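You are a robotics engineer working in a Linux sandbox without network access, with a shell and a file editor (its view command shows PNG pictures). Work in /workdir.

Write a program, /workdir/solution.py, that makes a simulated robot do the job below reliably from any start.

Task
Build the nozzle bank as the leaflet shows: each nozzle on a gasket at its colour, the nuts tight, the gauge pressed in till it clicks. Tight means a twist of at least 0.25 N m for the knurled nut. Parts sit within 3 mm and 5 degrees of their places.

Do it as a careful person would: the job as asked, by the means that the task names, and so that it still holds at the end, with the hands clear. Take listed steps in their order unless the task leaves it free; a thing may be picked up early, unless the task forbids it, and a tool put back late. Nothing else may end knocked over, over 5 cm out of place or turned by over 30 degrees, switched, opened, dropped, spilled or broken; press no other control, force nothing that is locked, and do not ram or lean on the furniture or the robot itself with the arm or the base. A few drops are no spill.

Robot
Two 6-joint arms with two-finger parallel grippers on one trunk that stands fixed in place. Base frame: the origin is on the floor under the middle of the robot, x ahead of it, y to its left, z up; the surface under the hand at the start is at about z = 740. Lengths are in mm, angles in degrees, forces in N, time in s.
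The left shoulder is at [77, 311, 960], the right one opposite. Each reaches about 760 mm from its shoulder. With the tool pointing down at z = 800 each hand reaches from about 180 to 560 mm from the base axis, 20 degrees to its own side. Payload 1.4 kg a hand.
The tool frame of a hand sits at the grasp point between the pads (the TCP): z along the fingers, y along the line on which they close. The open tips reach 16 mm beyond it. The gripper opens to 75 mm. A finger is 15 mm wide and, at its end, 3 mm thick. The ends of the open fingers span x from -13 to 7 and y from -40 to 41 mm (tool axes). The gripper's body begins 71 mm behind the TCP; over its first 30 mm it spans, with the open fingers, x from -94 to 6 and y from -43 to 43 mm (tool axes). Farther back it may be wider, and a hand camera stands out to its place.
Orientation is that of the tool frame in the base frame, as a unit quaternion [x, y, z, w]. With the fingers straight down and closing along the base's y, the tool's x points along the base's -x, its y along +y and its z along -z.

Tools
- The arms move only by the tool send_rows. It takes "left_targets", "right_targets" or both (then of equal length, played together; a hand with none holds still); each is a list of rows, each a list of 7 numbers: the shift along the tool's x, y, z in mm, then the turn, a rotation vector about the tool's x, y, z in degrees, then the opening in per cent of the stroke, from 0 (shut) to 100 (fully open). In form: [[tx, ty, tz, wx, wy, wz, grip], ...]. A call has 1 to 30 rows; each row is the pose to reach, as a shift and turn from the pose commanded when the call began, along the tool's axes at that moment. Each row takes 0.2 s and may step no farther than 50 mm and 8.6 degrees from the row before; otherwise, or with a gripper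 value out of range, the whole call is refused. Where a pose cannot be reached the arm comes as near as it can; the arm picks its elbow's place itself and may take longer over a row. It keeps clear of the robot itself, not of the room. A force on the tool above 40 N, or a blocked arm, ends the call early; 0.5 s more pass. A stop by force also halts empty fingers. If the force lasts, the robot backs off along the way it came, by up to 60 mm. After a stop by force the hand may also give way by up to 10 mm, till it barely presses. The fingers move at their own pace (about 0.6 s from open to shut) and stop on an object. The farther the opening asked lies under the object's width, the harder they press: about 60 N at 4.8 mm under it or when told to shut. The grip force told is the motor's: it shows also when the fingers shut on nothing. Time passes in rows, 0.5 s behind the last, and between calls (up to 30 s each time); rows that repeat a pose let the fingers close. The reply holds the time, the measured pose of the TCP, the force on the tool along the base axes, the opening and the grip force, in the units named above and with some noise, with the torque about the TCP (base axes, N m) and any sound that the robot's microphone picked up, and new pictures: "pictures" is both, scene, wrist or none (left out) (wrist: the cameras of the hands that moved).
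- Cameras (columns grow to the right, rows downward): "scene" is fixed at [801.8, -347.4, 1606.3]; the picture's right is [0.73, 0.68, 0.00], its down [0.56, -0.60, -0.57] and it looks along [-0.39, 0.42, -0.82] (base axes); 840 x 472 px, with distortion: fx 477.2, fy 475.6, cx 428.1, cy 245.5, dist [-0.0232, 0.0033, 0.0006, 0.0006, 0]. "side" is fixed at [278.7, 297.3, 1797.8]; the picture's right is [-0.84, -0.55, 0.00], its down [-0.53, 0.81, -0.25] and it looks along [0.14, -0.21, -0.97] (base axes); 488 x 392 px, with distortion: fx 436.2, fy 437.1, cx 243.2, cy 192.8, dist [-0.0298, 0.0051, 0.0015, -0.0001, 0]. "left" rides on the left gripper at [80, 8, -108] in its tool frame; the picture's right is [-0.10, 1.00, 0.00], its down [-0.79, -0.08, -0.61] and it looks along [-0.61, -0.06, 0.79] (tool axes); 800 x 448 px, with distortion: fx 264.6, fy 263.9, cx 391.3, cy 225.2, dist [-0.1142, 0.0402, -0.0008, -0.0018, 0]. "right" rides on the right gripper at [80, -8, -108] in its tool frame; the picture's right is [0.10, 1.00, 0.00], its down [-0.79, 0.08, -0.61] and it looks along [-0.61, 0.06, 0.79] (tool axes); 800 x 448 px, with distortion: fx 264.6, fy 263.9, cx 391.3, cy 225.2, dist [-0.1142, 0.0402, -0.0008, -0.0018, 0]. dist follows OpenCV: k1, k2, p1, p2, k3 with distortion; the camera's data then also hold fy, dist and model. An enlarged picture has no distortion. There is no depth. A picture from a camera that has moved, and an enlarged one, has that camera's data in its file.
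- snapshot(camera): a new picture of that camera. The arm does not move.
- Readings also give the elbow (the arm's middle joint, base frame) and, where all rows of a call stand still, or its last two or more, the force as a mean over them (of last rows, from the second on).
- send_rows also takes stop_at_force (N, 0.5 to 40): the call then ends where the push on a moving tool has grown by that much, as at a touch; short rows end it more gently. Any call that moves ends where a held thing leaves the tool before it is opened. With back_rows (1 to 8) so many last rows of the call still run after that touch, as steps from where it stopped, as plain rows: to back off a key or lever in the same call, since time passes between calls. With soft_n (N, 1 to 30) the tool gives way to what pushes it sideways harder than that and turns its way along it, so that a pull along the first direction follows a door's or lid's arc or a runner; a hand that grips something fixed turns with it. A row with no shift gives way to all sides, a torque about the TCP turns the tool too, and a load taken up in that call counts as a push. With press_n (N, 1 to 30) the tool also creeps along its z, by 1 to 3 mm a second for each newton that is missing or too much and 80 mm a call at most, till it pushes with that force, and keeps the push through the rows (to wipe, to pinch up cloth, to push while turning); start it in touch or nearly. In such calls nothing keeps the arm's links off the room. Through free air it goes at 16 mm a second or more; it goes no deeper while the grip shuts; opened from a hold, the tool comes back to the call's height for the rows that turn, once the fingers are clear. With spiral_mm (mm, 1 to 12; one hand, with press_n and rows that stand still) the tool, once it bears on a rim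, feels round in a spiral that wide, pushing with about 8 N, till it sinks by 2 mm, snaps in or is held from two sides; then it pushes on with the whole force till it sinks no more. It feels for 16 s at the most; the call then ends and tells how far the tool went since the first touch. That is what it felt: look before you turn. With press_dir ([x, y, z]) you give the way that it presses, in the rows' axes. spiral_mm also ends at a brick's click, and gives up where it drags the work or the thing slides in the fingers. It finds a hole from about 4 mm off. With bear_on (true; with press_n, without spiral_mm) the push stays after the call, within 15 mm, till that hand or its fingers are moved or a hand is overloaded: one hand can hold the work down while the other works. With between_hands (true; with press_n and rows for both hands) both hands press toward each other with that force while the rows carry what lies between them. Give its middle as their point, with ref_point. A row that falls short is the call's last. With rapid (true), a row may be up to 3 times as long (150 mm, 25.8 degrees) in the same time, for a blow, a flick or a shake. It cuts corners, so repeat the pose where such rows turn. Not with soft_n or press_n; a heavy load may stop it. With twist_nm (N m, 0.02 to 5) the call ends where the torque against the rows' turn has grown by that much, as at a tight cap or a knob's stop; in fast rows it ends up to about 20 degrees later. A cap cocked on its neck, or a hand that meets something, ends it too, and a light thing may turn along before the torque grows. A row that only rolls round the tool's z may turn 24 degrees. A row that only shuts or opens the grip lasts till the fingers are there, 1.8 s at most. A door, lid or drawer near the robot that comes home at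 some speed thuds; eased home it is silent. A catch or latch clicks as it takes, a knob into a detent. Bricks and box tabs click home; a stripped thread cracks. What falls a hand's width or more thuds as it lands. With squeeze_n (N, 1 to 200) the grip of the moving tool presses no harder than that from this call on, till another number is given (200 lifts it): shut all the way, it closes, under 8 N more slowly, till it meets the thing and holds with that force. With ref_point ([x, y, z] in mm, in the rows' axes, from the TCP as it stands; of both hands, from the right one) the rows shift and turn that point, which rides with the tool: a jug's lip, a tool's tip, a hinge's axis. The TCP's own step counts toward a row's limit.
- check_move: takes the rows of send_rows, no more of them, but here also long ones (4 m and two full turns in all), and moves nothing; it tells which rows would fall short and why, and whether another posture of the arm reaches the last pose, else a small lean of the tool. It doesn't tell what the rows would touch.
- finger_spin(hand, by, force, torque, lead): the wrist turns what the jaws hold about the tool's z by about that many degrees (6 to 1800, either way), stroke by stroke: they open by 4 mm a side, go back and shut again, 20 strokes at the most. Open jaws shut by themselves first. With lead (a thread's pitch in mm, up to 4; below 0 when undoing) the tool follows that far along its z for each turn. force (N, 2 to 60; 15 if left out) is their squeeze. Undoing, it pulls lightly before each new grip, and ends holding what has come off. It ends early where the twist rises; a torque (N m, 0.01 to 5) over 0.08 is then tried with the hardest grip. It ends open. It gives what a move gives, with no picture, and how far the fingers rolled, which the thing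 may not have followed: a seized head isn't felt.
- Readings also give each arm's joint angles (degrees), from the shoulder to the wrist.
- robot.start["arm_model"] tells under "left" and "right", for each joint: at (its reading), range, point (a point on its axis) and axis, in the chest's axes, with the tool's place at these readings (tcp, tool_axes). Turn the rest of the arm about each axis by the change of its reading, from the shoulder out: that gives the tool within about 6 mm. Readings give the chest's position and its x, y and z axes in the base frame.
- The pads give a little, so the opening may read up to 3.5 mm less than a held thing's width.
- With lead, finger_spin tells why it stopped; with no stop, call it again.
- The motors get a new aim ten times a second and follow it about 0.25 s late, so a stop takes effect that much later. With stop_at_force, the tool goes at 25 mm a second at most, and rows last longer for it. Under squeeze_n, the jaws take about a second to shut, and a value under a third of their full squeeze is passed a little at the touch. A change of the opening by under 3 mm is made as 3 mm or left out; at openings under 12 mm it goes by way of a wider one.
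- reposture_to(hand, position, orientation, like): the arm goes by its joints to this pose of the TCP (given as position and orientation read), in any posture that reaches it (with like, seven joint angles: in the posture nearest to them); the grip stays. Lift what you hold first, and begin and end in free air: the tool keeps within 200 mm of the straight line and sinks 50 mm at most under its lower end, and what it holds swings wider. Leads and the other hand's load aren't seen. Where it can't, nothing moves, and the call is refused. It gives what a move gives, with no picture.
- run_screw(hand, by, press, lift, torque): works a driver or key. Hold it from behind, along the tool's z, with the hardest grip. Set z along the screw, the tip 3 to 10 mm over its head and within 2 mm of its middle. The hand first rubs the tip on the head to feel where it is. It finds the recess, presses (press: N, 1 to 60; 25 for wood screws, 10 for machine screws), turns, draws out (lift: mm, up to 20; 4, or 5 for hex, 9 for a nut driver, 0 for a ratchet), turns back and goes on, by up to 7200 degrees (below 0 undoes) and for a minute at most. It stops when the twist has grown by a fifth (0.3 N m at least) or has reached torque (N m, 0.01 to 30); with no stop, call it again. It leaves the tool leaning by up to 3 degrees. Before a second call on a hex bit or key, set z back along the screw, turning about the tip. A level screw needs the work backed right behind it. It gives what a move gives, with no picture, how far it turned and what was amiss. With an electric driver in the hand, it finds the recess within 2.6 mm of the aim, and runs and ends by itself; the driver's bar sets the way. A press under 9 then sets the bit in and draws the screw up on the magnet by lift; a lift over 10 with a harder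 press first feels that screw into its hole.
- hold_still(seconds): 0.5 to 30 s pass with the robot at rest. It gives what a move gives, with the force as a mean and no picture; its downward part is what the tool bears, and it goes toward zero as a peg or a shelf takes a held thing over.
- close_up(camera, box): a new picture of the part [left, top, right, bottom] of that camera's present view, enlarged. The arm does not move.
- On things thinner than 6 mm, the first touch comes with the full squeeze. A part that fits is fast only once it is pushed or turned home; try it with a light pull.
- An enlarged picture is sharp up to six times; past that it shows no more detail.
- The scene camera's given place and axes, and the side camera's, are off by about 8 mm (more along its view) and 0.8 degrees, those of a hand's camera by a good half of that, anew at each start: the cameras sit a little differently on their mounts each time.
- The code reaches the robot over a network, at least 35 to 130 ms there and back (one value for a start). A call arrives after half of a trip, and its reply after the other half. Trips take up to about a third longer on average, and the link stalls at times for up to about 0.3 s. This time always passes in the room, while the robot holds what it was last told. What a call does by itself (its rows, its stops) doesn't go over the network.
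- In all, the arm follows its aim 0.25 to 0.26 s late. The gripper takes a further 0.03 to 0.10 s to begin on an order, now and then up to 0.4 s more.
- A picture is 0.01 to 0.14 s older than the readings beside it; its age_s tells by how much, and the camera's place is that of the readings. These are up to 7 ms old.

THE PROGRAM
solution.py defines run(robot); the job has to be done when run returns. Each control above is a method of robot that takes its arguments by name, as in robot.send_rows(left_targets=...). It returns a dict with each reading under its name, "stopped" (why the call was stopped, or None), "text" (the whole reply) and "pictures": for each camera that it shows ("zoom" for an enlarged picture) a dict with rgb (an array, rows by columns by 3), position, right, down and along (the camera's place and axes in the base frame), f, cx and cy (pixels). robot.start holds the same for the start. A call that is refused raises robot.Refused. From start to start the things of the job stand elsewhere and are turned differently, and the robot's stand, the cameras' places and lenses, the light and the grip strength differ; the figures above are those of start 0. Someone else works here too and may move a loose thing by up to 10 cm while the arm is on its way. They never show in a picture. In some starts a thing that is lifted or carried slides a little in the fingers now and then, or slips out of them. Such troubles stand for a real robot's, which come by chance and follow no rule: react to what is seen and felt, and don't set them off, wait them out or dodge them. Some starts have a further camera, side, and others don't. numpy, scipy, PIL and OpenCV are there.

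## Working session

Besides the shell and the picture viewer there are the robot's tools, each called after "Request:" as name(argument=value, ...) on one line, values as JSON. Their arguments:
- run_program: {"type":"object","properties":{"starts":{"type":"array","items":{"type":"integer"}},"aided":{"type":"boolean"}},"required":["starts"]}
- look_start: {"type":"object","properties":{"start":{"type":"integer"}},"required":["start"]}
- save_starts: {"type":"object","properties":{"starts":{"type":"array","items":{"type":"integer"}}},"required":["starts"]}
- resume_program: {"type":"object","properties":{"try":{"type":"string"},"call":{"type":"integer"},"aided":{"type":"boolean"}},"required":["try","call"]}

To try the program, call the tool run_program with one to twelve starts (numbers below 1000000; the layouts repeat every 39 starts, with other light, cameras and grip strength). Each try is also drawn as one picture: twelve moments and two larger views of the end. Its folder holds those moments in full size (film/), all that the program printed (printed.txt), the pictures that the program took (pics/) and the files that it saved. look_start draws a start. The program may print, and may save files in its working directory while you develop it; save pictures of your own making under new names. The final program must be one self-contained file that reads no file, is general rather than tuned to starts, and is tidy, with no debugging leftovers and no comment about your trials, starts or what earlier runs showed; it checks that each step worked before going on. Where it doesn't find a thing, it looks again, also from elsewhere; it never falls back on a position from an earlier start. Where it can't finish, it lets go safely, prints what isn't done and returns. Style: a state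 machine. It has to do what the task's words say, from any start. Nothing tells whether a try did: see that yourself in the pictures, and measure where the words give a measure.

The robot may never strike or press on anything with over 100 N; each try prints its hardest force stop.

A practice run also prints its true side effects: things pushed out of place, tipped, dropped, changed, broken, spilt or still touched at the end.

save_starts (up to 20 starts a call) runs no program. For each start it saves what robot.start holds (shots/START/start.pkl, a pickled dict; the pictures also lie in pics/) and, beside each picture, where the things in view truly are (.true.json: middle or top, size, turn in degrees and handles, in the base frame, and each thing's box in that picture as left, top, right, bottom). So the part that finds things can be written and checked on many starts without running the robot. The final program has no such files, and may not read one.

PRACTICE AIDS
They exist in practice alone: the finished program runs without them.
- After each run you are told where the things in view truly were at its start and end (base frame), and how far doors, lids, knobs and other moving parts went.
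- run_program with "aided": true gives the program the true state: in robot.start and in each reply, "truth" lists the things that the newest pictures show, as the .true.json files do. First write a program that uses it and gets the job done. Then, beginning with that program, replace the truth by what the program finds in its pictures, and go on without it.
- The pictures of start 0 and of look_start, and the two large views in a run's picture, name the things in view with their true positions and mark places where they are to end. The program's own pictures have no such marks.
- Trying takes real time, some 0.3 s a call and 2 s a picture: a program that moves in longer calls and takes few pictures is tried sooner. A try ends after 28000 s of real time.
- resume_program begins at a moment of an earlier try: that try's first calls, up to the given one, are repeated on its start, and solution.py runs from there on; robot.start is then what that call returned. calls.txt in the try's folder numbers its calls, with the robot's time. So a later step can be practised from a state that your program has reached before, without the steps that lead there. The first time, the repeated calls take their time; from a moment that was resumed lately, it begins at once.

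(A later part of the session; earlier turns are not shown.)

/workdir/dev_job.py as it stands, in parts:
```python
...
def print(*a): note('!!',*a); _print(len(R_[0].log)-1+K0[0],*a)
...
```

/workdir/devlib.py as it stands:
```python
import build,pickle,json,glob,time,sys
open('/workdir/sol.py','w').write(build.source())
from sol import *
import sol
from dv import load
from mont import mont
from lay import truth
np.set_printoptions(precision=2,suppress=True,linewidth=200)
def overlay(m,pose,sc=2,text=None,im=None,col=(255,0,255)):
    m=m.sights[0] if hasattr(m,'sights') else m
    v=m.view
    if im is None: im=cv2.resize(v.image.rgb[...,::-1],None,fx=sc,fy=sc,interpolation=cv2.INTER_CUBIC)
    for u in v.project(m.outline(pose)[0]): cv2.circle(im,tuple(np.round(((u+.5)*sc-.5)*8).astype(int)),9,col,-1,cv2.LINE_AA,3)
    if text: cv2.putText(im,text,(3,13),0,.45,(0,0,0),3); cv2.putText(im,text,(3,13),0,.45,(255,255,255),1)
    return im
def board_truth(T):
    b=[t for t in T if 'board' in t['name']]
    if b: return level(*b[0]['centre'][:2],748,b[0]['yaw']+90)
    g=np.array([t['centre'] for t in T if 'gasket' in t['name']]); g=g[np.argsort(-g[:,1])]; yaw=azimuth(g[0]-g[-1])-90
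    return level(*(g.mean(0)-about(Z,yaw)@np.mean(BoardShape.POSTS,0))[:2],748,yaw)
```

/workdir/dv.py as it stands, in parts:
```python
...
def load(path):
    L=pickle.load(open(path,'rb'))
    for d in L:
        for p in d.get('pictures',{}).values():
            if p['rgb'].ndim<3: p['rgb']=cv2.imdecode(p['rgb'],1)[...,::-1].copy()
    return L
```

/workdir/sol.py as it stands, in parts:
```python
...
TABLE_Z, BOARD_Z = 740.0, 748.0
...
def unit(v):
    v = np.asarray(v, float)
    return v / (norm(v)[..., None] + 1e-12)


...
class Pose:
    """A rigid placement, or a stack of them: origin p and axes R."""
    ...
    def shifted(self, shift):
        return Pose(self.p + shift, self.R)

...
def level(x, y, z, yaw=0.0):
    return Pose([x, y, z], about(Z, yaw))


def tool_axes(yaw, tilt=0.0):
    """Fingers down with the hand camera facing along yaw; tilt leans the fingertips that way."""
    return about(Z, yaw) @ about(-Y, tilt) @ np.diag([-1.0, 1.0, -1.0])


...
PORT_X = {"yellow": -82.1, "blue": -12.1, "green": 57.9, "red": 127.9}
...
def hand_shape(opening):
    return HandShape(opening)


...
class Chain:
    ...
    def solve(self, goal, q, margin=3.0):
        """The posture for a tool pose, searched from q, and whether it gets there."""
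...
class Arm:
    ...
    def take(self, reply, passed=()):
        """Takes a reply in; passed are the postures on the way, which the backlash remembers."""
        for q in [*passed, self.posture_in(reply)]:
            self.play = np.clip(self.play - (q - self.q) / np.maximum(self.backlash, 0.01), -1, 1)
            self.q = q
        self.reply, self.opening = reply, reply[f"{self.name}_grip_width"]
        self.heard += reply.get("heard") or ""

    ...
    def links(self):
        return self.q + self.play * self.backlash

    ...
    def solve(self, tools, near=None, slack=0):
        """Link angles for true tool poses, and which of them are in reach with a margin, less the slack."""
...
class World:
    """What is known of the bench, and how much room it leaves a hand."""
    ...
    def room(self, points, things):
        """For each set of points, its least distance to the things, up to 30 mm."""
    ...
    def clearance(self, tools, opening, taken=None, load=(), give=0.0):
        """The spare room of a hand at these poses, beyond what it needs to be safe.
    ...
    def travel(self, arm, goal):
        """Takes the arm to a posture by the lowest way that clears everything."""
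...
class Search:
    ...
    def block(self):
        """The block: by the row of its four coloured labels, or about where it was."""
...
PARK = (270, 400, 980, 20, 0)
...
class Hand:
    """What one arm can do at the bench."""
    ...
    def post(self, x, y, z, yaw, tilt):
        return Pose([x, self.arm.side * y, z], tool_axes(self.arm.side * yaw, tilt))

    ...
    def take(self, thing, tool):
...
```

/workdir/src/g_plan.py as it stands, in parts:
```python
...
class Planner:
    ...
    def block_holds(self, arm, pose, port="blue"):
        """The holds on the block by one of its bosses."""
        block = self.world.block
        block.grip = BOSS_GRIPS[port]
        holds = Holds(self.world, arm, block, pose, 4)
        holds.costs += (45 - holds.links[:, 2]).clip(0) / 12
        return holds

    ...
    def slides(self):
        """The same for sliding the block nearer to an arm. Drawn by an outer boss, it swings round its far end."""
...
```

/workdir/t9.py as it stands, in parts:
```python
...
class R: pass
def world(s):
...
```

View /workdir/runs/039_start37/film.png

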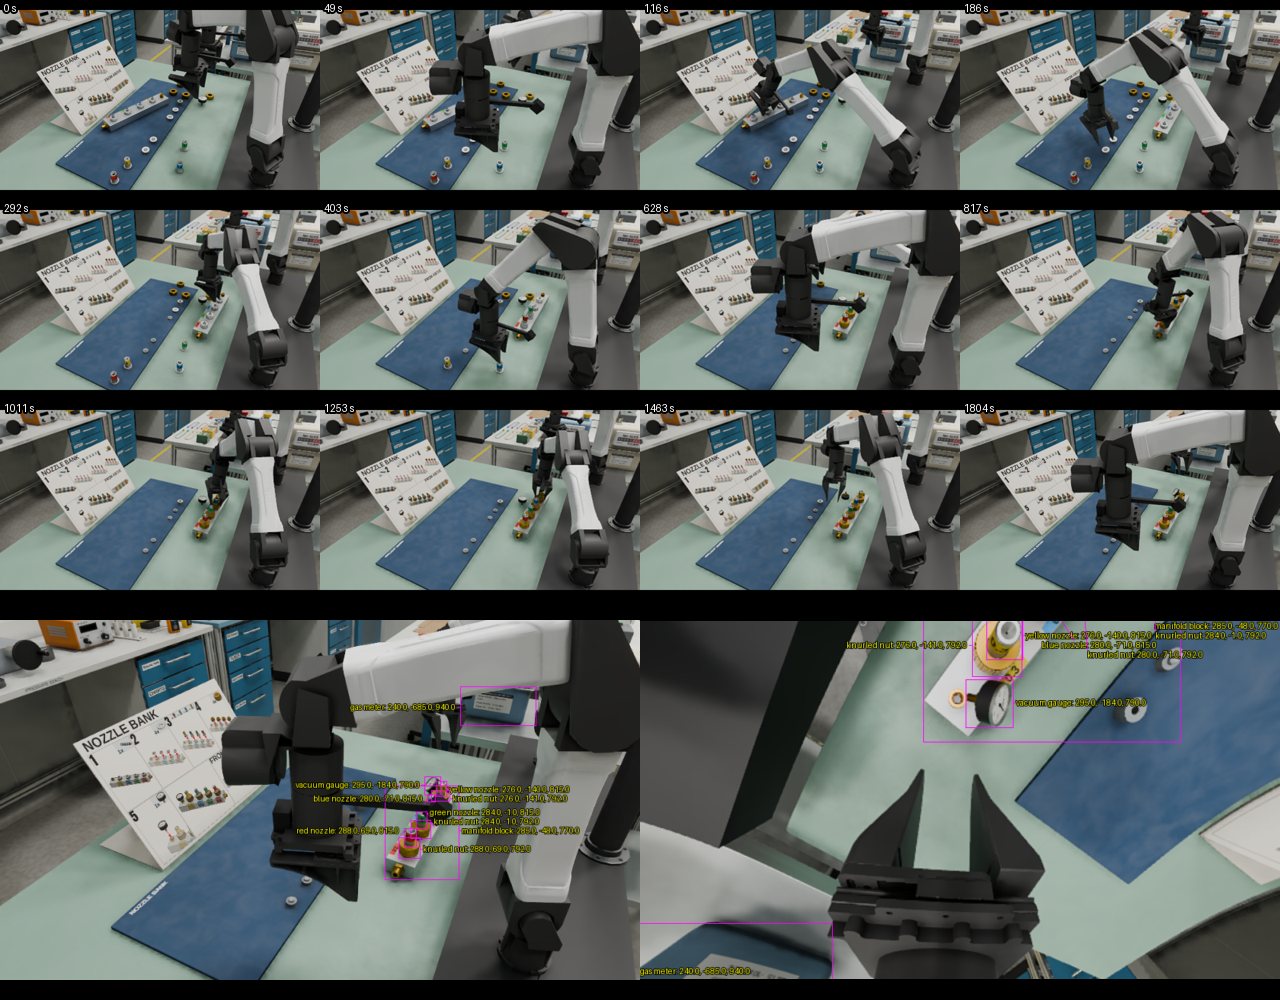

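```bash
cd /workdir && grep -n "NEXT_DOOR" -A3 src/b_shapes.py; python3 - <<'EOF'
import json,glob,numpy as np
calls={int(l.split()[0]):l.split()[1] for l in open('runs/039_start33/calls.txt')}
for f in sorted(glob.glob('runs/039_start33/pics/*_right.json'))+sorted(glob.glob('runs/039_start33/pics/*_left.json'))[:45]:
    d=json.load(open(f)); n=int(f.split('/')[-1][:3])
    print(f.split('/')[-1], calls.get(n), np.round(d['position']), np.round(d['along'],2))
EOF
ls runs/039_start37/pics | tail -70 | grep png | tr '\n' ' '
```

```text
161:NEXT_DOOR = Shape(boxes=[((-450, -900, 0), (200, -640, 350))], middle=(-125, -770, 175))   # equipment beside the bench
162-BLOCK = block_shape()
163-NOZZLES = {colour: nozzle_shape(colour) for colour in PORT_X}
164-GASKET = Shape([ring(0.3, 14.6), ring(3.5, 14.6), ring(3.5, 7.1), ring(0.3, 7.1)], [(0, 0, 14.6, 0, 3.5)], [],
000_right.json None [ 182.  -85. 1088.] [ 0.61  0.08 -0.79]
028_right.json 47.4 [ 250. -342. 1056.] [ 0.6   0.12 -0.79]
030_right.json 50.6 [ 249. -268. 1041.] [ 0.25  0.17 -0.95]
033_right.json 55.8 [ 410. -411.  991.] [ 0.84  0.21 -0.5 ]
036_right.json 60.6 [ 382. -340.  961.] [ 0.64  0.62 -0.46]
038_right.json 97.6 [ 296. -137. 1011.] [ 0.25  0.41 -0.88]
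041_right.json 101.9 [ 319. -108.  973.] [ 0.77  0.34 -0.54]
043_right.json 105.1 [238.  -0. 977.] [ 0.7   0.32 -0.64]
046_right.json 110.0 [ 254. -169. 1006.] [ 0.44 -0.24 -0.87]
124_right.json 272.1 [ 238. -312. 1045.] [ 0.17  0.1  -0.98]
126_right.json 276.8 [ 354. -352.  978.] [ 0.76  0.32 -0.57]
128_right.json 279.6 [ 280. -170. 1013.] [ 0.25  0.26 -0.93]
130_right.json 282.9 [ 303. -115.  988.] [ 0.76  0.05 -0.64]
133_right.json 288.4 [224. -14. 996.] [ 0.66  0.08 -0.75]
135_right.json 291.6 [ 253. -217. 1013.] [ 0.29 -0.25 -0.92]
208_right.json 454.0 [ 278. -364. 1054.] [ 0.52  0.43 -0.74]
211_right.json 466.9 [ 269. -271. 1041.] [ 0.18  0.34 -0.92]
213_right.json 470.0 [ 448. -356.  960.] [ 0.29  0.87 -0.4 ]
215_right.json 472.4 [ 340. -136. 1009.] [ 0.03  0.55 -0.84]
217_right.json 477.4 [ 366. -128.  970.] [ 0.54  0.71 -0.46]
219_right.json 481.2 [279. -21. 979.] [ 0.49  0.66 -0.57]
221_right.json 485.1 [ 250. -180. 1006.] [ 0.56  0.03 -0.83]
394_right.json 824.9 [ 248. -355. 1054.] [ 0.6   0.16 -0.78]
396_right.json 828.9 [ 244. -282. 1039.] [ 0.24  0.21 -0.95]
398_right.json 833.7 [ 410. -421.  990.] [ 0.83  0.24 -0.5 ]
400_right.json 837.5 [ 392. -348.  964.] [ 0.61  0.65 -0.45]
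402_right.json 840.7 [ 299. -146. 1007.] [ 0.21  0.43 -0.88]
404_right.json 844.1 [ 320. -116.  972.] [ 0.75  0.4  -0.52]
406_right.json 846.8 [240. -10. 980.] [ 0.66  0.38 -0.64]
408_right.json 850.8 [ 249. -180. 1007.] [ 0.47 -0.17 -0.87]
411_right.json 871.5 [292. -86. 979.] [ 0.61 -0.01 -0.79]
414_right.json 874.8 [305. -24. 983.] [ 0.6   0.08 -0.79]
445_right.json 936.5 [ 237. -311. 1042.] [ 0.16  0.1  -0.98]
447_right.json 938.9 [ 354. -352.  978.] [ 0.76  0.32 -0.57]
449_right.json 942.1 [ 279. -168. 1014.] [ 0.25  0.26 -0.93]
451_right.json 945.1 [ 303. -115.  989.] [ 0.77  0.06 -0.64]
453_right.json 949.9 [223. -16. 995.] [ 0.66  0.08 -0.75]
455_right.json 955.8 [ 254. -216. 1014.] [ 0.29 -0.25 -0.92]
458_right.json 959.4 [294. -85. 977.] [ 0.61 -0.01 -0.8 ]
461_right.json 964.2 [304. -24. 981.] [ 0.6   0.06 -0.8 ]
679_right.json 1356.0 [ 251. -355. 1053.] [ 0.6   0.16 -0.78]
681_right.json 1359.4 [ 245. -280. 1040.] [ 0.23  0.21 -0.95]
684_right.json 1362.8 [ 409. -420.  990.] [ 0.84  0.25 -0.49]
686_right.json 1366.8 [ 390. -350.  962.] [ 0.61  0.65 -0.46]
688_right.json 1378.7 [ 302. -146. 1008.] [ 0.21  0.44 -0.87]
690_right.json 1381.0 [ 322. -114.  972.] [ 0.75  0.4  -0.53]
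692_right.json 1381.9 [242.  -9. 983.] [ 0.67  0.39 -0.64]
694_right.json 1385.1 [ 241. -181. 1006.] [ 0.46 -0.18 -0.87]
696_right.json 1390.1 [ 281. -164.  977.] [ 0.62  0.06 -0.78]
699_right.json 1394.4 [294. -84. 980.] [ 0.61  0.02 -0.79]
702_right.json 1402.9 [305. -24. 982.] [ 0.6   0.07 -0.8 ]
731_right.json None [ 238. -312. 1042.] [ 0.17  0.1  -0.98]
733_right.json None [ 357. -352.  980.] [ 0.77  0.32 -0.56]
735_right.json None [ 282. -169. 1014.] [ 0.25  0.26 -0.93]
737_right.json None [ 301. -114.  986.] [ 0.76  0.05 -0.65]
739_right.json None [224. -14. 993.] [ 0.66  0.09 -0.75]
741_right.json None [ 253. -216. 1013.] [ 0.29 -0.25 -0.92]
743_right.json None [ 280. -155.  977.] [ 0.61 -0.01 -0.79]
746_right.json None [293. -90. 980.] [ 0.61  0.04 -0.79]
749_right.json None [304. -16. 984.] [ 0.6   0.02 -0.8 ]
000_left.json None [ 238.  239. 1090.] [ 0.59 -0.05 -0.81]
004_left.json 7.6 [ 250.  347. 1055.] [ 0.59 -0.11 -0.8 ]
006_left.json 10.8 [ 244.  270. 1043.] [ 0.26 -0.16 -0.95]
009_left.json 14.2 [309. 440. 998.] [ 0.68  0.   -0.73]
011_left.json 17.0 [409. 405. 988.] [ 0.84 -0.22 -0.5 ]
014_left.json 22.8 [383. 340. 962.] [ 0.64 -0.62 -0.46]
016_left.json 25.4 [ 298.  140. 1010.] [ 0.26 -0.39 -0.88]
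019_left.json 30.2 [317. 109. 973.] [ 0.77 -0.34 -0.54]
021_left.json 37.4 [237.   2. 978.] [ 0.7  -0.32 -0.64]
024_left.json 40.8 [ 252.  169. 1007.] [ 0.44  0.24 -0.87]
050_left.json 117.2 [489.  83. 854.] [ 0.88 -0.4  -0.25]
073_left.json 158.2 [485.  84. 840.] [ 0.88 -0.39 -0.28]
091_left.json 188.4 [486.  83. 840.] [ 0.87 -0.4  -0.27]
107_left.json 215.9 [ 273.  349. 1074.] [ 0.38  0.12 -0.92]
109_left.json 219.9 [ 337.  441. 1019.] [ 0.41  0.2  -0.89]
111_left.json 247.2 [ 418.  389. 1008.] [ 0.69  0.13 -0.71]
113_left.json 252.4 [361. 331. 982.] [ 0.7  -0.26 -0.67]
116_left.json 257.5 [314. 103. 991.] [ 0.7   0.05 -0.71]
118_left.json 260.7 [238.   8. 997.] [ 0.61  0.05 -0.79]
120_left.json 263.9 [ 284.  202. 1018.] [ 0.14  0.3  -0.95]
139_left.json 299.1 [494.  84. 856.] [ 0.88 -0.4  -0.26]
155_left.json 326.5 [487.  82. 845.] [ 0.88 -0.4  -0.27]
171_left.json 352.1 [488.  83. 843.] [ 0.88 -0.4  -0.28]
188_left.json 382.4 [ 290.  347. 1062.] [ 0.46 -0.36 -0.81]
190_left.json 418.8 [ 282.  259. 1055.] [ 0.12 -0.23 -0.97]
192_left.json 421.5 [ 340.  443. 1000.] [ 0.57 -0.3  -0.76]
194_left.json 424.7 [449. 416. 990.] [ 0.63 -0.56 -0.53]
196_left.json 427.9 [449. 341. 960.] [ 0.29 -0.84 -0.45]
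199_left.json 432.0 [ 346.  132. 1017.] [ 0.03 -0.45 -0.89]
201_left.json 440.0 [365. 124. 974.] [ 0.54 -0.62 -0.57]
203_left.json 445.4 [286.  20. 984.] [ 0.49 -0.56 -0.67]
205_left.json 449.4 [ 265.  168. 1015.] [ 0.48  0.07 -0.88]
225_left.json 490.4 [489. 192. 868.] [ 0.91 -0.24 -0.32]
243_left.json 533.8 [402. 270. 868.] [ 0.95  0.01 -0.33]
246_left.json 538.6 [467. 143. 877.] [ 0.8  -0.47 -0.38]
256_left.json 555.5 [444. 153. 882.] [ 0.71 -0.59 -0.4 ]
258_left.json 558.7 [427. 174. 900.] [ 0.81 -0.31 -0.5 ]
266_left.json 572.4 [445. 169. 932.] [ 0.79 -0.3  -0.53]
269_left.json 576.5 [282. -16. 952.] [ 0.76 -0.45 -0.47]
276_left.json 589.2 [265.  -8. 904.] [ 0.73 -0.44 -0.53]
278_left.json 592.8 [450. 382. 931.] [ 0.33 -0.41 -0.85]
293_left.json 620.9 [334.  69. 948.] [ 0.53 -0.1  -0.84]
303_left.json 637.1 [339.  82. 970.] [ 0.5  -0.16 -0.85]
306_left.json 642.3 [417. 304. 924.] [ 0.55 -0.27 -0.79]
314_left.json 655.7 [306.  -2. 941.] [ 0.62 -0.07 -0.78]
835_left.png 837_left.png 839_left.png 841_left.png 843_left.png 845_left.png 848_right.png 850_right.png 853_right.png 855_right.png 857_right.png 859_right.png 861_right.png 863_right.png 865_right.png 873_right.png 874_zoom.png 887_right.png 888_zoom.png 893_left.png 895_left.png 897_left.png 899_left.png 901_left.png 903_left.png 905_left.png 907_left.png 909_left.png 912_right.png 914_right.png 916_right.png 918_right.png 920_right.png 922_right.png 924_right.png 
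```

```bash
cd /workdir && sed -n 330,380p src/g_plan.py; cat dev_rec.py | head -60; cat build.py; cat mk.sh
```

```text
        swings = np.degrees(shifts @ start.R[:, 1] / (x + 162 * np.sign(x))) * (abs(x) > 20)
        steps = np.c_[shifts, np.outer(swings, Z)][:, None] * np.linspace(0.2, 1, 5)[:, None]
        ways = start.moved(steps, start(np.outer(x, X))[:, None])
        ends, ways = ways[:, -1], ways.inverse()

        def gaps(point):
            return BLOCK.distance(apply(ways.R, point) + ways.p).min(1)

        reach = np.min([norm((ends.p - arm.base)[:, :2]) for arm in self.arms], 0)
        askew = abs(wrap(2 * (world.board.pose.yaw + 90 - ends.yaw))) / 2
        costs = (reach - 500).clip(0) / 10 + norm(shifts) / 60 + askew / 12 + (swings / 18) ** 2
        costs += np.array(efforts)[chosen] / 3 + abs(x) / 100
        costs[reach > min(norm((start.p - arm.base)[:2]) for arm in self.arms) - 14] = np.inf
        for stand in world.board.pose([*BoardShape.POSTS, BoardShape.HOLDER]):
            costs[gaps(stand) < min(27, BLOCK.distance(start.inverse()(stand)))] = np.inf
        costs[world.ground(ends.p, -45) != world.ground(start.p)] = np.inf
        parts = world.loose()
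        blocked = np.array([gaps(part.middle) < part.shape.reach + 8 for part in parts]).T
        costs += 3 * blocked.sum(1)
        return ((self.block_slide(ends[k], ports[chosen[k]]), ends[k], list(compress(parts, blocked[k])))
                for k in np.argsort(costs)[:25] if np.isfinite(costs[k]))

    def block_slide(self, end, port):
        """The best way to slide the block to a place by one of its bosses."""
        block, found = self.world.block, []
        move = end @ block.pose.inverse()
        for arm in self.arms:
            holds = self.block_holds(arm, block.pose, port)
            holds.demand(lambda tools: move @ tools)
            found.append(holds.transfer(move))
        return cheapest(found)
# ---- development recorder
import pickle, time
np.set_printoptions(precision=1,suppress=True,linewidth=220)
class Recorder:
    def __init__(s,robot):
        s._f=open('log.tmp','wb'); s._n=0; s._r=robot; s.start=robot.start; s.Refused=robot.Refused; s.log=[]; s.truth=robot.start.get('truth'); s._add('start',{},robot.start)
    def _add(s,name,kw,r):
        d={a:b for a,b in r.items() if a!='pictures'}
        d['pictures']={c:{a:(cv2.imencode('.png',b[...,::-1])[1] if a=='rgb' else b) for a,b in p.items()} for c,p in r.get('pictures',{}).items()}
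        d['call']=name; d['kw']=kw; s._flush(); s.log.append(d)
        if r.get('truth'): s.truth=r['truth']
    def __getattr__(s,name):
        def call(**kw):
            try: r=getattr(s._r,name)(**kw)
            except s.Refused as e: s.log.append(dict(call=name,kw=kw,refused=str(e))); raise
            s._add(name,kw,r); s.ms=(getattr(s,'ms',[]) if 'ms' in vars(s) else [])[-6:]+[max((r.get(a+'_moment',[0]*3)[2] for a in ('left','right')),key=abs)]; s.peak=s.ms[:-2]; return r
        return call
    def _flush(s):
        while s._n<len(s.log): pickle.dump(s.log[s._n],s._f); s.log[s._n]=None; s._n+=1
    def save(s):
        import os
        s._flush(); s._f.close(); f=open('log.tmp','rb'); pickle.dump([pickle.load(f) for _ in range(s._n)],open('log.pkl','wb')); os.remove('log.tmp')
import glob,sys
def source(upto='z'): return ''.join(open(f).read() for f in sorted(glob.glob('/workdir/src/*.py')) if f.split('/')[-1][0]<=upto)
if __name__=='__main__':
    s=source()
    for f in sys.argv[1:]: s+='\n\n'+open(f).read()
    open('/workdir/solution.py','w').write(s); open('/workdir/sol.py','w').write(source())
#!/bin/bash
# mk.sh            dev build
# mk.sh RUN CALL   dev build that resumes
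cd /workdir; python3 build.py dev_rec.py dev_job.py
if [ -n "$1" ]; then python3 -c "
import glob,base64
f='runs/$1/state_$2.pkl'
open('solution.py','a').write('\nimport base64\nRESUME=($2,base64.b64decode(%r))\n'%base64.b64encode(open(f,'rb').read()))"; fi
python3 -c "import ast;ast.parse(open('/workdir/solution.py').read())"
```

```bash
cd /workdir && cat t71.py | head -50; ls shots | tr '\n' ' '; awk '{print $1,$2,$4}' runs/039_start33/calls.txt | grep -n "reposture" | tr '\n' ';'; cat runs/039_start33/pics/749_right.json | head -40
```

```text
from t9 import *
def drop(W,p,rng,tilt):
    obs=[t for t in W.things([p,W.board])]+[W.fixtures[2]]
    home=p.middle; seat=W.block.pose([rng.choice(list(PORT_X.values())),0,0])
    for _ in range(50):
        c=home+(seat-home)*rng.choice([0,rng.uniform(),1])+rng.normal(size=3)*35; tw=rng.uniform(0,360)
        room=lambda c:W.room(W.rest(p.shape,c,tilt,tw)(p.shape.hull),obs)
        if room(c)<0:
            ds=sorted([r*heading(a) for r in range(2,60,2) for a in range(0,360,30)],key=norm)
            c=next((c+d for d in ds if room(c+d)>=0),None)
            if c is None: continue
        if 60<tilt<120 and rng.random()<.6:
            d=heading(tw+rng.choice([-90,90]))
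            for _ in range(int(rng.uniform(5,50))):
                if room(c+2*d)<0: break
                c=c+2*d
        if W.on_edge(p.shape,c) and abs(W.board.pose.inverse()(c)[0]+150)<10: continue
        if W.board.pose.inverse()(c)[0]<-390: continue
        p.pose=W.rest(p.shape,c,tilt,tw); return room(c)
kind,N=sys.argv[1],int(sys.argv[2]); res=Counter()
for s in map(int,sys.argv[3:]):
    W,A=world(s); P=Planner(W,A); rng=np.random.default_rng(s); st,bl=P.stations()[0]; W.block.pose=st
    for p in bl: p.pose=None
    groups=dict(gasket=W.gaskets,nozzle=W.nozzles,nut=W.nuts,gauge=[W.gauge])
    for k,g in groups.items():
        if k==kind: break
        for p,port in zip(g,PORT_X): p.port=port; p.pose=Seat(port,p.shape).pose(W.block)
    for n in range(N):
        c=[(p,port) for p,port in zip(groups[kind],PORT_X if kind!='gauge' else ['gauge']) if p.pose is not None]
        if not c: break
        p,port=c[rng.integers(len(c))]; home=p.pose; tilt=rng.choice(dict(gasket=[0],nozzle=[97],nut=[180],gauge=[53,53,90,180])[kind]); r=drop(W,p,rng,tilt); seat=Seat(port,p.shape); at=p.middle; tw=azimuth(p.pose.axis); o=[]; t0=time.time()
        for k in range(5):
            t=P.next_transfer(p,seat); o.append(f'{t.grip.point[2]:.0f}{"R"*(t.grip.narrowest==15)}:{t.cost:.0f}' if t else 'FAIL')
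            if not t or t.seat: break
            p.grip=t.grip; stage(W,p,t)
        ok=bool(t and t.seat); res[ok]+=1; res['rough']+=any('R' in x for x in o); res['alt']+=any(x[:2] in('36','22','14') for x in o) and kind=='nozzle'
        if not ok:
            p.pose=W.rest(p.shape,at,tilt,tw)
            near=[(t.name,round(float(W.room(p.pose(p.shape.hull),[t])))) for t in W.things([p,W.board])+W.fixtures[:3]]
            print(s,p.name,tilt,'tw %.0f'%tw,at.round(),'brd',W.board.pose.inverse()(at)[:2].round(),'blk',W.block.pose.inverse()(at)[:2].round(),[x for x in near if x[1]<25],' '.join(o),'%.0fs'%(time.time()-t0),flush=True)
        p.pose=home
print(kind,res)
0 1 10 11 12 13 14 15 16 17 18 19 2 20 21 22 23 24 25 26 27 28 3 4 5 6 7 8 9 55:55 125.5 reposture_to;70:70 151.9 reposture_to;83:83 174.9 reposture_to;125:125 272.9 reposture_to;140:140 299.9 reposture_to;155:155 326.5 reposture_to;324:324 677.2 reposture_to;326:326 682.4 reposture_to;328:328 687.2 reposture_to;377:377 796.9 reposture_to;379:379 802.5 reposture_to;381:381 807.4 reposture_to;598:598 1209.4 reposture_to;600:600 1213.8 reposture_to;602:602 1218.3 reposture_to;604:604 1221.7 reposture_to;656:656 1318.7 reposture_to;658:658 1323.2 reposture_to;702:702 1402.9 reposture_to;{"position": [303.8, -16.3, 983.5], "right": [0.0332, 0.9985, 0.0441], "down": [0.7959, -0.0531, 0.6031], "along": [0.6046, 0.015, -0.7963], "f": 264.6, "cx": 391.3, "cy": 225.2, "fy": 263.9, "dist": [-0.1142, 0.0402, -0.0008, -0.0018, 0], "model": "radial", "age_s": 0.047}
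```

```bash
cd /workdir && python3 - <<'EOF'
import cv2,numpy as np,glob
fs=sorted(glob.glob('runs/039_start37/pics/*.png'))
sel=[f for f in fs if 'left' not in f and int(f.split('/')[-1][:3])>770 and not (800<int(f.split('/')[-1][:3])<800)]
print([f.split('/')[-1] for f in sel])
EOF
awk '{print $1,$2,$4}' runs/039_start37/calls.txt | sed -n '700,868p' | grep -v send_rows | tr '\n' ';'
```

```text
['789_right.png', '791_right.png', '793_right.png', '795_right.png', '797_right.png', '799_right.png', '801_right.png', '803_right.png', '805_right.png', '808_right.png', '817_right.png', '822_right.png', '824_right.png', '848_right.png', '850_right.png', '853_right.png', '855_right.png', '857_right.png', '859_right.png', '861_right.png', '863_right.png', '865_right.png', '873_right.png', '874_zoom.png', '887_right.png', '888_zoom.png', '912_right.png', '914_right.png', '916_right.png', '918_right.png', '920_right.png', '922_right.png', '924_right.png']
707 1440.3 reposture_to;765 1577.3 reposture_to;812 1688.4 close_up;825 1709.7 close_up;827 1713.6 reposture_to;
```

```bash
cd /workdir && cat t9.py | head -30; cat > t80.py <<'EOF'
from t9 import *
W,A=world(0)
for by in (164,130,105,60):
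    W=World(level(611,by,BOARD_Z,0)); R=A[1]; H=Hand(R,W)
    park=H.post(*PARK); q,ok=R.solve(park); print('board y',by,'park clearance',W.clearance(park,75),W.clearance(park,40), W.room(park(hand_shape(75).body),W.fixtures))
    R.follow=lambda *a,**k:None
    for name,goal in dict(nut=Pose([470,-117,820],tool_axes(20,15)),nut2=Pose([540,-88,820],tool_axes(25,25)),g=Pose([470,40,820],tool_axes(35,25)),near=Pose([380,-80,860],tool_axes(10,0)),rolled=Pose([380,-150,860],tool_axes(70,0)),rolled2=Pose([380,-150,860],tool_axes(-60,0)),rolled3=Pose([480,-120,830],tool_axes(-50,10)),rolled4=Pose([480,-120,830],tool_axes(100,10))).items():
        g,ok=R.solve(goal); o=[]
        for a,b in ((q,g),(g,q)):
            R.q=a; R.play=np.zeros(6)
            try: W.travel(R,b); o.append('ok')
            except Setback as e: o.append('NOWAY')
        print('  ',name,ok,o)
EOF
python3 t80.py
```

```text
from devlib import *
class R: pass
def world(s):
    T=truth(s); r=R(); r.start=pickle.load(open(f'shots/{s}/start.pkl','rb')); W=World(board_truth(T)); A=[Arm(r,h) for h in ('left','right')]
    rng=np.random.default_rng(s)
    for t in T:
        n=t['name']; c=np.array(t['centre'],float)
        if 'block' in n: W.block.pose=level(*c[:2],748,t['yaw'])@Pose([-11,0,0]); continue
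        p=[p for p in W.parts if p.name in n and p.pose is None and 'board' not in n]
        if not p: continue
        p=p[0]; h=19 if p.shape is GAUGE else p.shape.middle[2]
        if t['tilt']>45: p.pose=W.rest(p.shape,c,97,rng.uniform(0,360))
        elif t['tilt']>2: p.pose=W.perches(p.shape,c)[-4]
        else: p.pose=Pose(c-h*Z)
    return W,A
def desc(t): return f"{t.arm.name[0]}{180-t.take.tilt:.0f}>{180-t.put.tilt:.0f}:{t.cost:.1f}"
def stage(W,p,t):
    pose=t.put@t.take.inverse()@p.pose; tilt=min(p.shape.rests,key=lambda r:abs(r-pose.tilt)); p.pose=W.rest(p.shape,pose(p.shape.middle),tilt,azimuth(pose.axis))
if __name__=='__main__':
  for s in map(int,sys.argv[1:]):
    W,A=world(s); P=Planner(W,A); t0=time.time(); out=[]
    for st,bl in P.stations():
        t=P.block_transfer(st)
        if t: break
    if not t: out.append('NO BLOCK'); st,bl=P.stations()[0]
    out.append(f"st {st.p[:2]} {st.yaw:.0f} h{P.carry_height(st)-740:.0f} {desc(t) if t else ''} blockers {[p.name for p in bl]}")
    for p in bl:
        t=P.next_transfer(p,None,[Thing('x',BLOCK,st)]); out.append(desc(t) if t else 'NOMOVE')
        if t: stage(W,p,t)
    W.block.pose=st
board y 164 park clearance -22.820374892517975 -10.13452451190824 -15.820374892517975
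   nut True ['ok', 'ok']
   nut2 True ['NOWAY', 'NOWAY']
   g True ['NOWAY', 'NOWAY']
   near True ['ok', 'ok']
   rolled True ['ok', 'ok']
   rolled2 True ['ok', 'ok']
   rolled3 True ['NOWAY', 'NOWAY']
   rolled4 False ['NOWAY', 'NOWAY']
board y 130 park clearance 11.179625107482025 23.0 18.179625107482025
   nut True ['ok', 'ok']
   nut2 True ['ok', 'ok']
   g True ['ok', 'ok']
   near True ['ok', 'ok']
   rolled True ['ok', 'ok']
   rolled2 True ['ok', 'ok']
   rolled3 True ['ok', 'ok']
   rolled4 False ['ok', 'ok']
board y 105 park clearance 23.0 23.0 30.0
   nut True ['ok', 'ok']
   nut2 True ['ok', 'ok']
   g True ['ok', 'ok']
   near True ['ok', 'ok']
   rolled True ['ok', 'ok']
   rolled2 True ['ok', 'ok']
   rolled3 True ['ok', 'ok']
   rolled4 False ['ok', 'ok']
board y 60 park clearance 23.0 23.0 30.0
   nut True ['ok', 'ok']
   nut2 True ['ok', 'ok']
   g True ['ok', 'ok']
   near True ['ok', 'ok']
   rolled True ['ok', 'ok']
   rolled2 True ['ok', 'ok']
   rolled3 True ['ok', 'ok']
   rolled4 False ['ok', 'ok']
```

```bash
cd /workdir && python3 - <<'EOF'
import cv2,numpy as np,glob
d='runs/039_start37/pics/'
fs=sorted(glob.glob(d+'*_right.png')); 
names=[f.split('/')[-1] for f in fs if 720<int(f.split('/')[-1][:3])<790]; print(names)
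sel=names[:3]+['808_right.png','817_right.png','822_right.png','824_right.png','873_right.png','874_zoom.png','887_right.png','888_zoom.png','912_right.png']
ims=[]
for n in sel:
    im=cv2.resize(cv2.imread(d+n),(533,299),interpolation=cv2.INTER_AREA); cv2.putText(im,n,(5,20),0,0.6,(0,255,255),2); ims.append(im)
while len(ims)%3: ims.append(np.zeros_like(ims[0]))
cv2.imwrite('m37.png',np.vstack([np.hstack(ims[i:i+3]) for i in range(0,len(ims),3)]))
EOF
```

```text
['749_right.png', '751_right.png', '754_right.png', '756_right.png', '758_right.png', '760_right.png', '762_right.png', '764_right.png', '789_right.png']
```

View /workdir/m37.png

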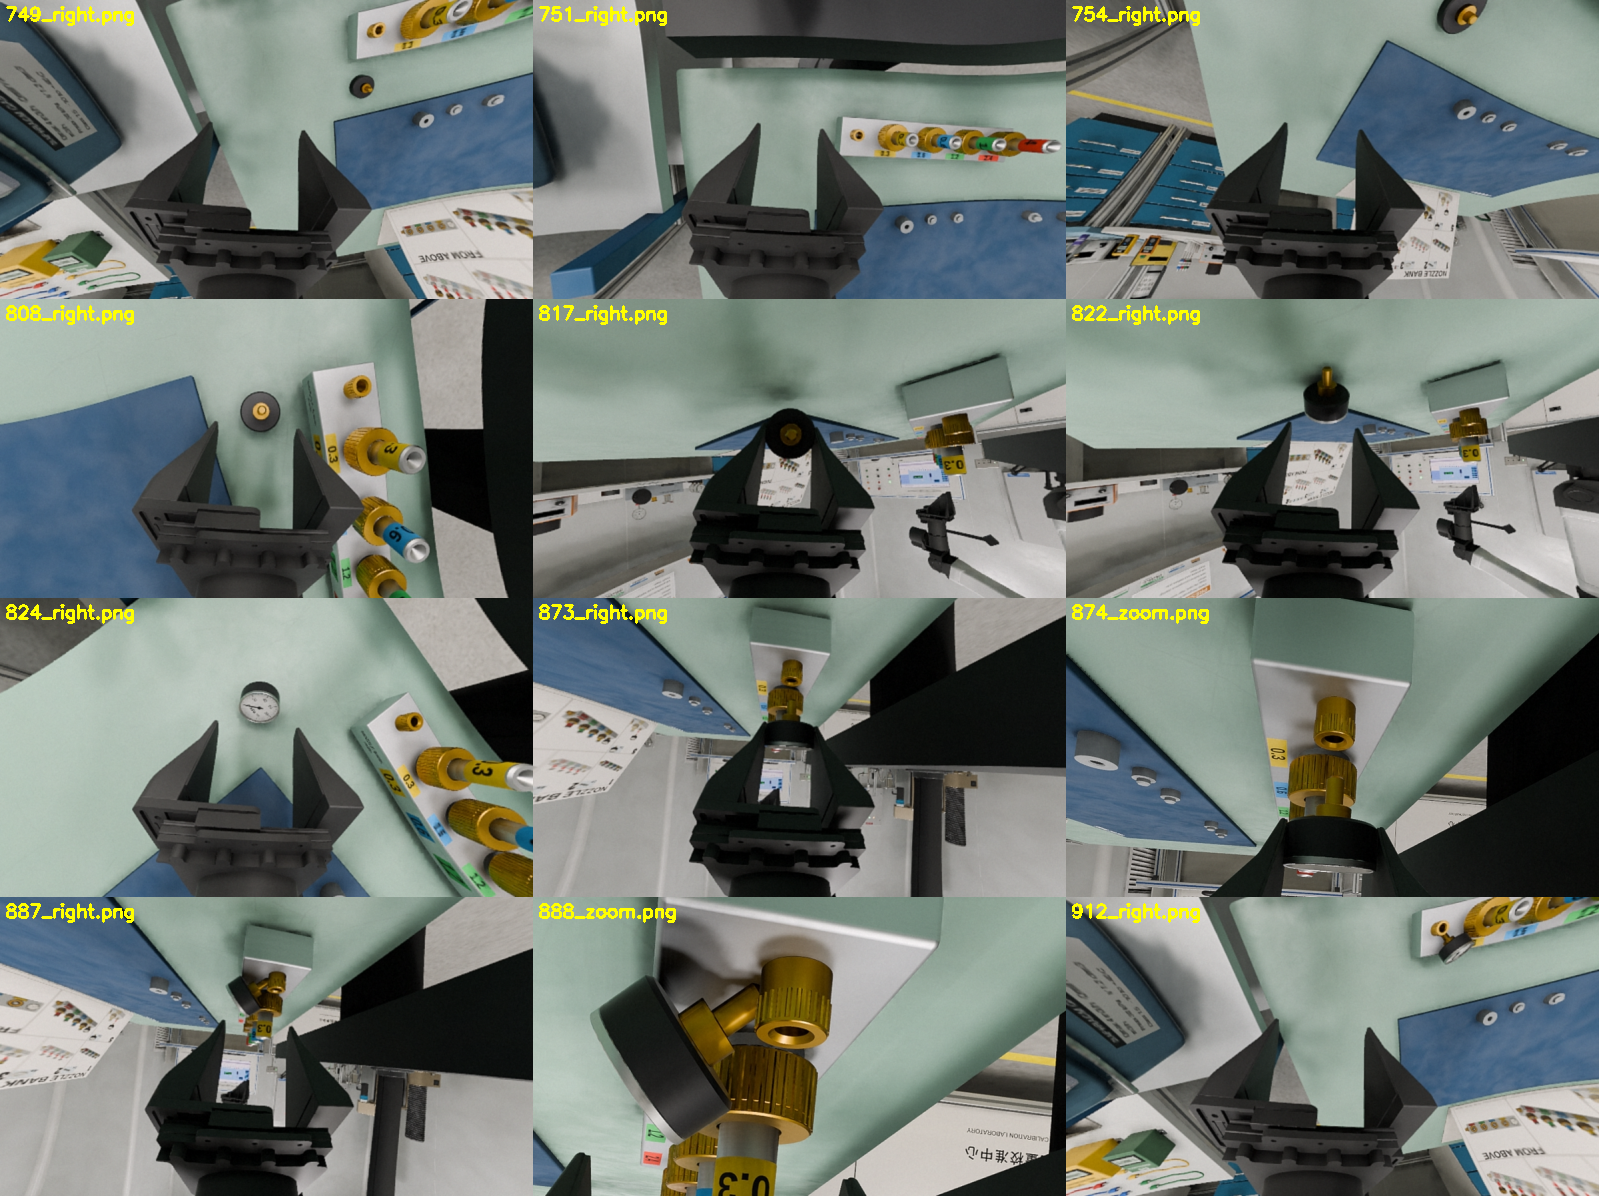

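```bash
cd /workdir && ls runs | sed 's/.*_start//' | sort -n | uniq | tr '\n' ' '; echo; python3 - <<'EOF'
import json,glob,numpy as np
for d in sorted(glob.glob('runs/039_start*'))+sorted(glob.glob('runs/034_start*')):
    z=sorted(glob.glob(d+'/pics/*_zoom.json'),key=lambda f:int(f.split('/')[-1].split('_')[0]))
    if len(z)<2: continue
    n=int(z[-2].split('/')[-1].split('_')[0])
    f=[g for g in glob.glob(d+f'/pics/{n-1:03d}_*.json')]
    if f:
        a=json.load(open(f[0]))['along']; print(d,f[0].split('/')[-1],np.round(a,2),'cam pitch below horizontal %.0f'%np.degrees(np.arcsin(-a[2])))
EOF
cat > t81.py <<'EOF'
from t9 import *
W,A=world(0)
W2=World(level(611,164,BOARD_Z,0)); W2.block.pose=level(645,36,748,88)@Pose([-11,0,0]); P=Planner(W2,A)
print('base',A[0].base, A[0].chain.low, A[0].chain.high)
for k,(t,end,bl) in enumerate(P.slides()):
    if t:
        q,ok=t.arm.solve(t.take); print(k,t.arm.name,t.grip.point,t.take.p,180-t.take.tilt,q.round(),t.cost, end.p,end.yaw, t.arm.solve(t.put)[0].round())
        out=unit((t.take.p-t.arm.base)*[1,1,0]); print([ (d,bool(t.arm.solve(t.take.shifted(d*out),q,4)[1])) for d in (2,4,6,9,12,16,20)])
    else: print(k,None)
    if k>7: break
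for port in PORT_X:
    h=P.block_holds(A[0],W2.block.pose,port); print(port,len(h),np.sort(h.costs)[:3].round(1), h.links[np.argsort(h.costs)[:3]].round() if len(h) else '')
EOF
python3 t81.py
```

```text
0 1 2 3 4 5 6 7 8 9 10 11 12 13 14 15 16 17 18 19 20 21 22 23 24 25 26 27 28 29 30 31 32 33 34 35 36 37 38 40 41 43 45 46 48 49 50 52 53 54 57 59 62 66 67 78 81 82 83 86 90 92 94 95 97 100 102 
runs/039_start29 742_right.json [ 0.6   0.52 -0.61] cam pitch below horizontal 37
runs/039_start30 759_left.json [ 0.61 -0.02 -0.79] cam pitch below horizontal 52
runs/039_start31 911_right.json [ 0.32  0.92 -0.24] cam pitch below horizontal 14
runs/039_start32 820_right.json [ 0.57 -0.17 -0.8 ] cam pitch below horizontal 53
runs/039_start33 749_right.json [ 0.6   0.02 -0.8 ] cam pitch below horizontal 53
runs/039_start34 749_right.json [ 0.59 -0.2  -0.78] cam pitch below horizontal 51
runs/039_start35 740_right.json [ 0.45  0.69 -0.57] cam pitch below horizontal 35
runs/039_start36 801_left.json [ 0.42  0.78 -0.47] cam pitch below horizontal 28
runs/039_start37 873_right.json [-0.08  0.99 -0.13] cam pitch below horizontal 8
runs/039_start38 955_left.json [ 0.57 -0.05 -0.82] cam pitch below horizontal 55
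runs/034_start40 885_right.json [ 0.63 -0.03 -0.78] cam pitch below horizontal 51
runs/034_start41 750_right.json [ 0.61 -0.14 -0.78] cam pitch below horizontal 52
runs/034_start45 719_right.json [ 0.63  0.17 -0.76] cam pitch below horizontal 49
runs/034_start46 843_left.json [ 0.33 -0.19 -0.93] cam pitch below horizontal 68
runs/034_start48 1019_right.json [ 0.78  0.04 -0.62] cam pitch below horizontal 38
runs/034_start49 802_right.json [ 0.6   0.08 -0.79] cam pitch below horizontal 53
runs/034_start50 752_left.json [ 0.89  0.1  -0.44] cam pitch below horizontal 26
runs/034_start52 786_left.json [ 0.63 -0.06 -0.78] cam pitch below horizontal 51
runs/034_start54 788_left.json [ 0.53 -0.03 -0.85] cam pitch below horizontal 58
runs/034_start57 737_right.json [ 0.62  0.54 -0.57] cam pitch below horizontal 35
runs/034_start59 827_right.json [ 0.56  0.01 -0.83] cam pitch below horizontal 56
runs/034_start67 850_right.json [ 0.76  0.04 -0.65] cam pitch below horizontal 41
base [ 60.  299.9 919.1] [-148.  -88.    2.  -88.    2. -118.] [173. 118. 175.  88. 178. 118.]
Traceback (most recent call last):
  File "/workdir/t81.py", line 5, in <module>
    for k,(t,end,bl) in enumerate(P.slides()):
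                                  ~~~~~~~~^^
  File "/workdir/sol.py", line 1696, in slides
    costs += 3 * blocked.sum(1)
                 ~~~~~~~~~~~^^^
    return umr_sum(a, axis, dtype, out, keepdims, initial, where)
numpy.exceptions.AxisError: axis 1 is out of bounds for array of dimension 1
```

```bash
cd /workdir && sed -n 44,86p runs/039_start33/calls.txt | tr '\n' ';'; echo; sed -n 126,175p runs/039_start33/calls.txt | tr '\n' ';'; python3 - <<'EOF'
import cv2,numpy as np,glob
d='runs/039_start33/pics/'
ims=[]
for n in ['050_left.png','073_left.png','091_left.png','139_left.png','171_left.png','225_left.png']:
    im=cv2.resize(cv2.imread(d+n),(533,299),interpolation=cv2.INTER_AREA); cv2.putText(im,n,(5,20),0,0.6,(0,255,255),2); ims.append(im)
cv2.imwrite('m33.png',np.vstack([np.hstack(ims[i:i+3]) for i in range(0,len(ims),3)]))
EOF
```

```text
44 106.7 s send_rows;45 108.3 s send_rows;46 110.0 s send_rows;47 111.8 s send_rows;48 113.6 s send_rows;49 115.6 s send_rows;50 117.2 s send_rows;51 119.1 s send_rows;52 120.7 s send_rows;53 122.3 s send_rows;54 124.7 s send_rows;55 125.5 s reposture_to;56 129.1 s send_rows;57 129.9 s send_rows;58 131.9 s send_rows;59 133.7 s send_rows;60 135.7 s send_rows;61 137.2 s send_rows;62 138.8 s send_rows;63 140.6 s send_rows;64 142.2 s send_rows;65 143.8 s send_rows;66 145.4 s send_rows;67 147.1 s send_rows;68 148.7 s send_rows;69 151.1 s send_rows;70 151.9 s reposture_to;71 155.5 s send_rows;72 156.3 s send_rows;73 158.2 s send_rows;74 159.8 s send_rows;75 161.4 s send_rows;76 163.0 s send_rows;77 164.8 s send_rows;78 166.3 s send_rows;79 167.9 s send_rows;80 169.5 s send_rows;81 171.7 s send_rows;82 174.1 s send_rows;83 174.9 s reposture_to;84 179.4 s send_rows;85 180.2 s send_rows;86 182.0 s send_rows;
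126 276.8 s send_rows;127 277.6 s send_rows;128 279.6 s send_rows;129 281.2 s send_rows;130 282.9 s send_rows;131 284.4 s send_rows;132 286.6 s send_rows;133 288.4 s send_rows;134 290.0 s send_rows;135 291.6 s send_rows;136 293.3 s send_rows;137 294.9 s send_rows;138 296.7 s send_rows;139 299.1 s send_rows;140 299.9 s reposture_to;141 303.8 s send_rows;142 304.6 s send_rows;143 306.5 s send_rows;144 308.1 s send_rows;145 309.7 s send_rows;146 311.3 s send_rows;147 312.9 s send_rows;148 314.9 s send_rows;149 316.7 s send_rows;150 318.4 s send_rows;151 319.9 s send_rows;152 321.5 s send_rows;153 323.3 s send_rows;154 325.7 s send_rows;155 326.5 s reposture_to;156 330.6 s send_rows;157 331.4 s send_rows;158 333.4 s send_rows;159 334.2 s send_rows;160 336.6 s send_rows;161 337.4 s send_rows;162 339.2 s send_rows;163 340.0 s send_rows;164 342.0 s send_rows;165 342.8 s send_rows;166 345.2 s send_rows;167 346.0 s send_rows;168 348.6 s send_rows;169 349.4 s send_rows;170 351.3 s send_rows;171 352.1 s send_rows;172 355.3 s send_rows;173 356.1 s send_rows;174 358.7 s send_rows;175 361.7 s send_rows;
```

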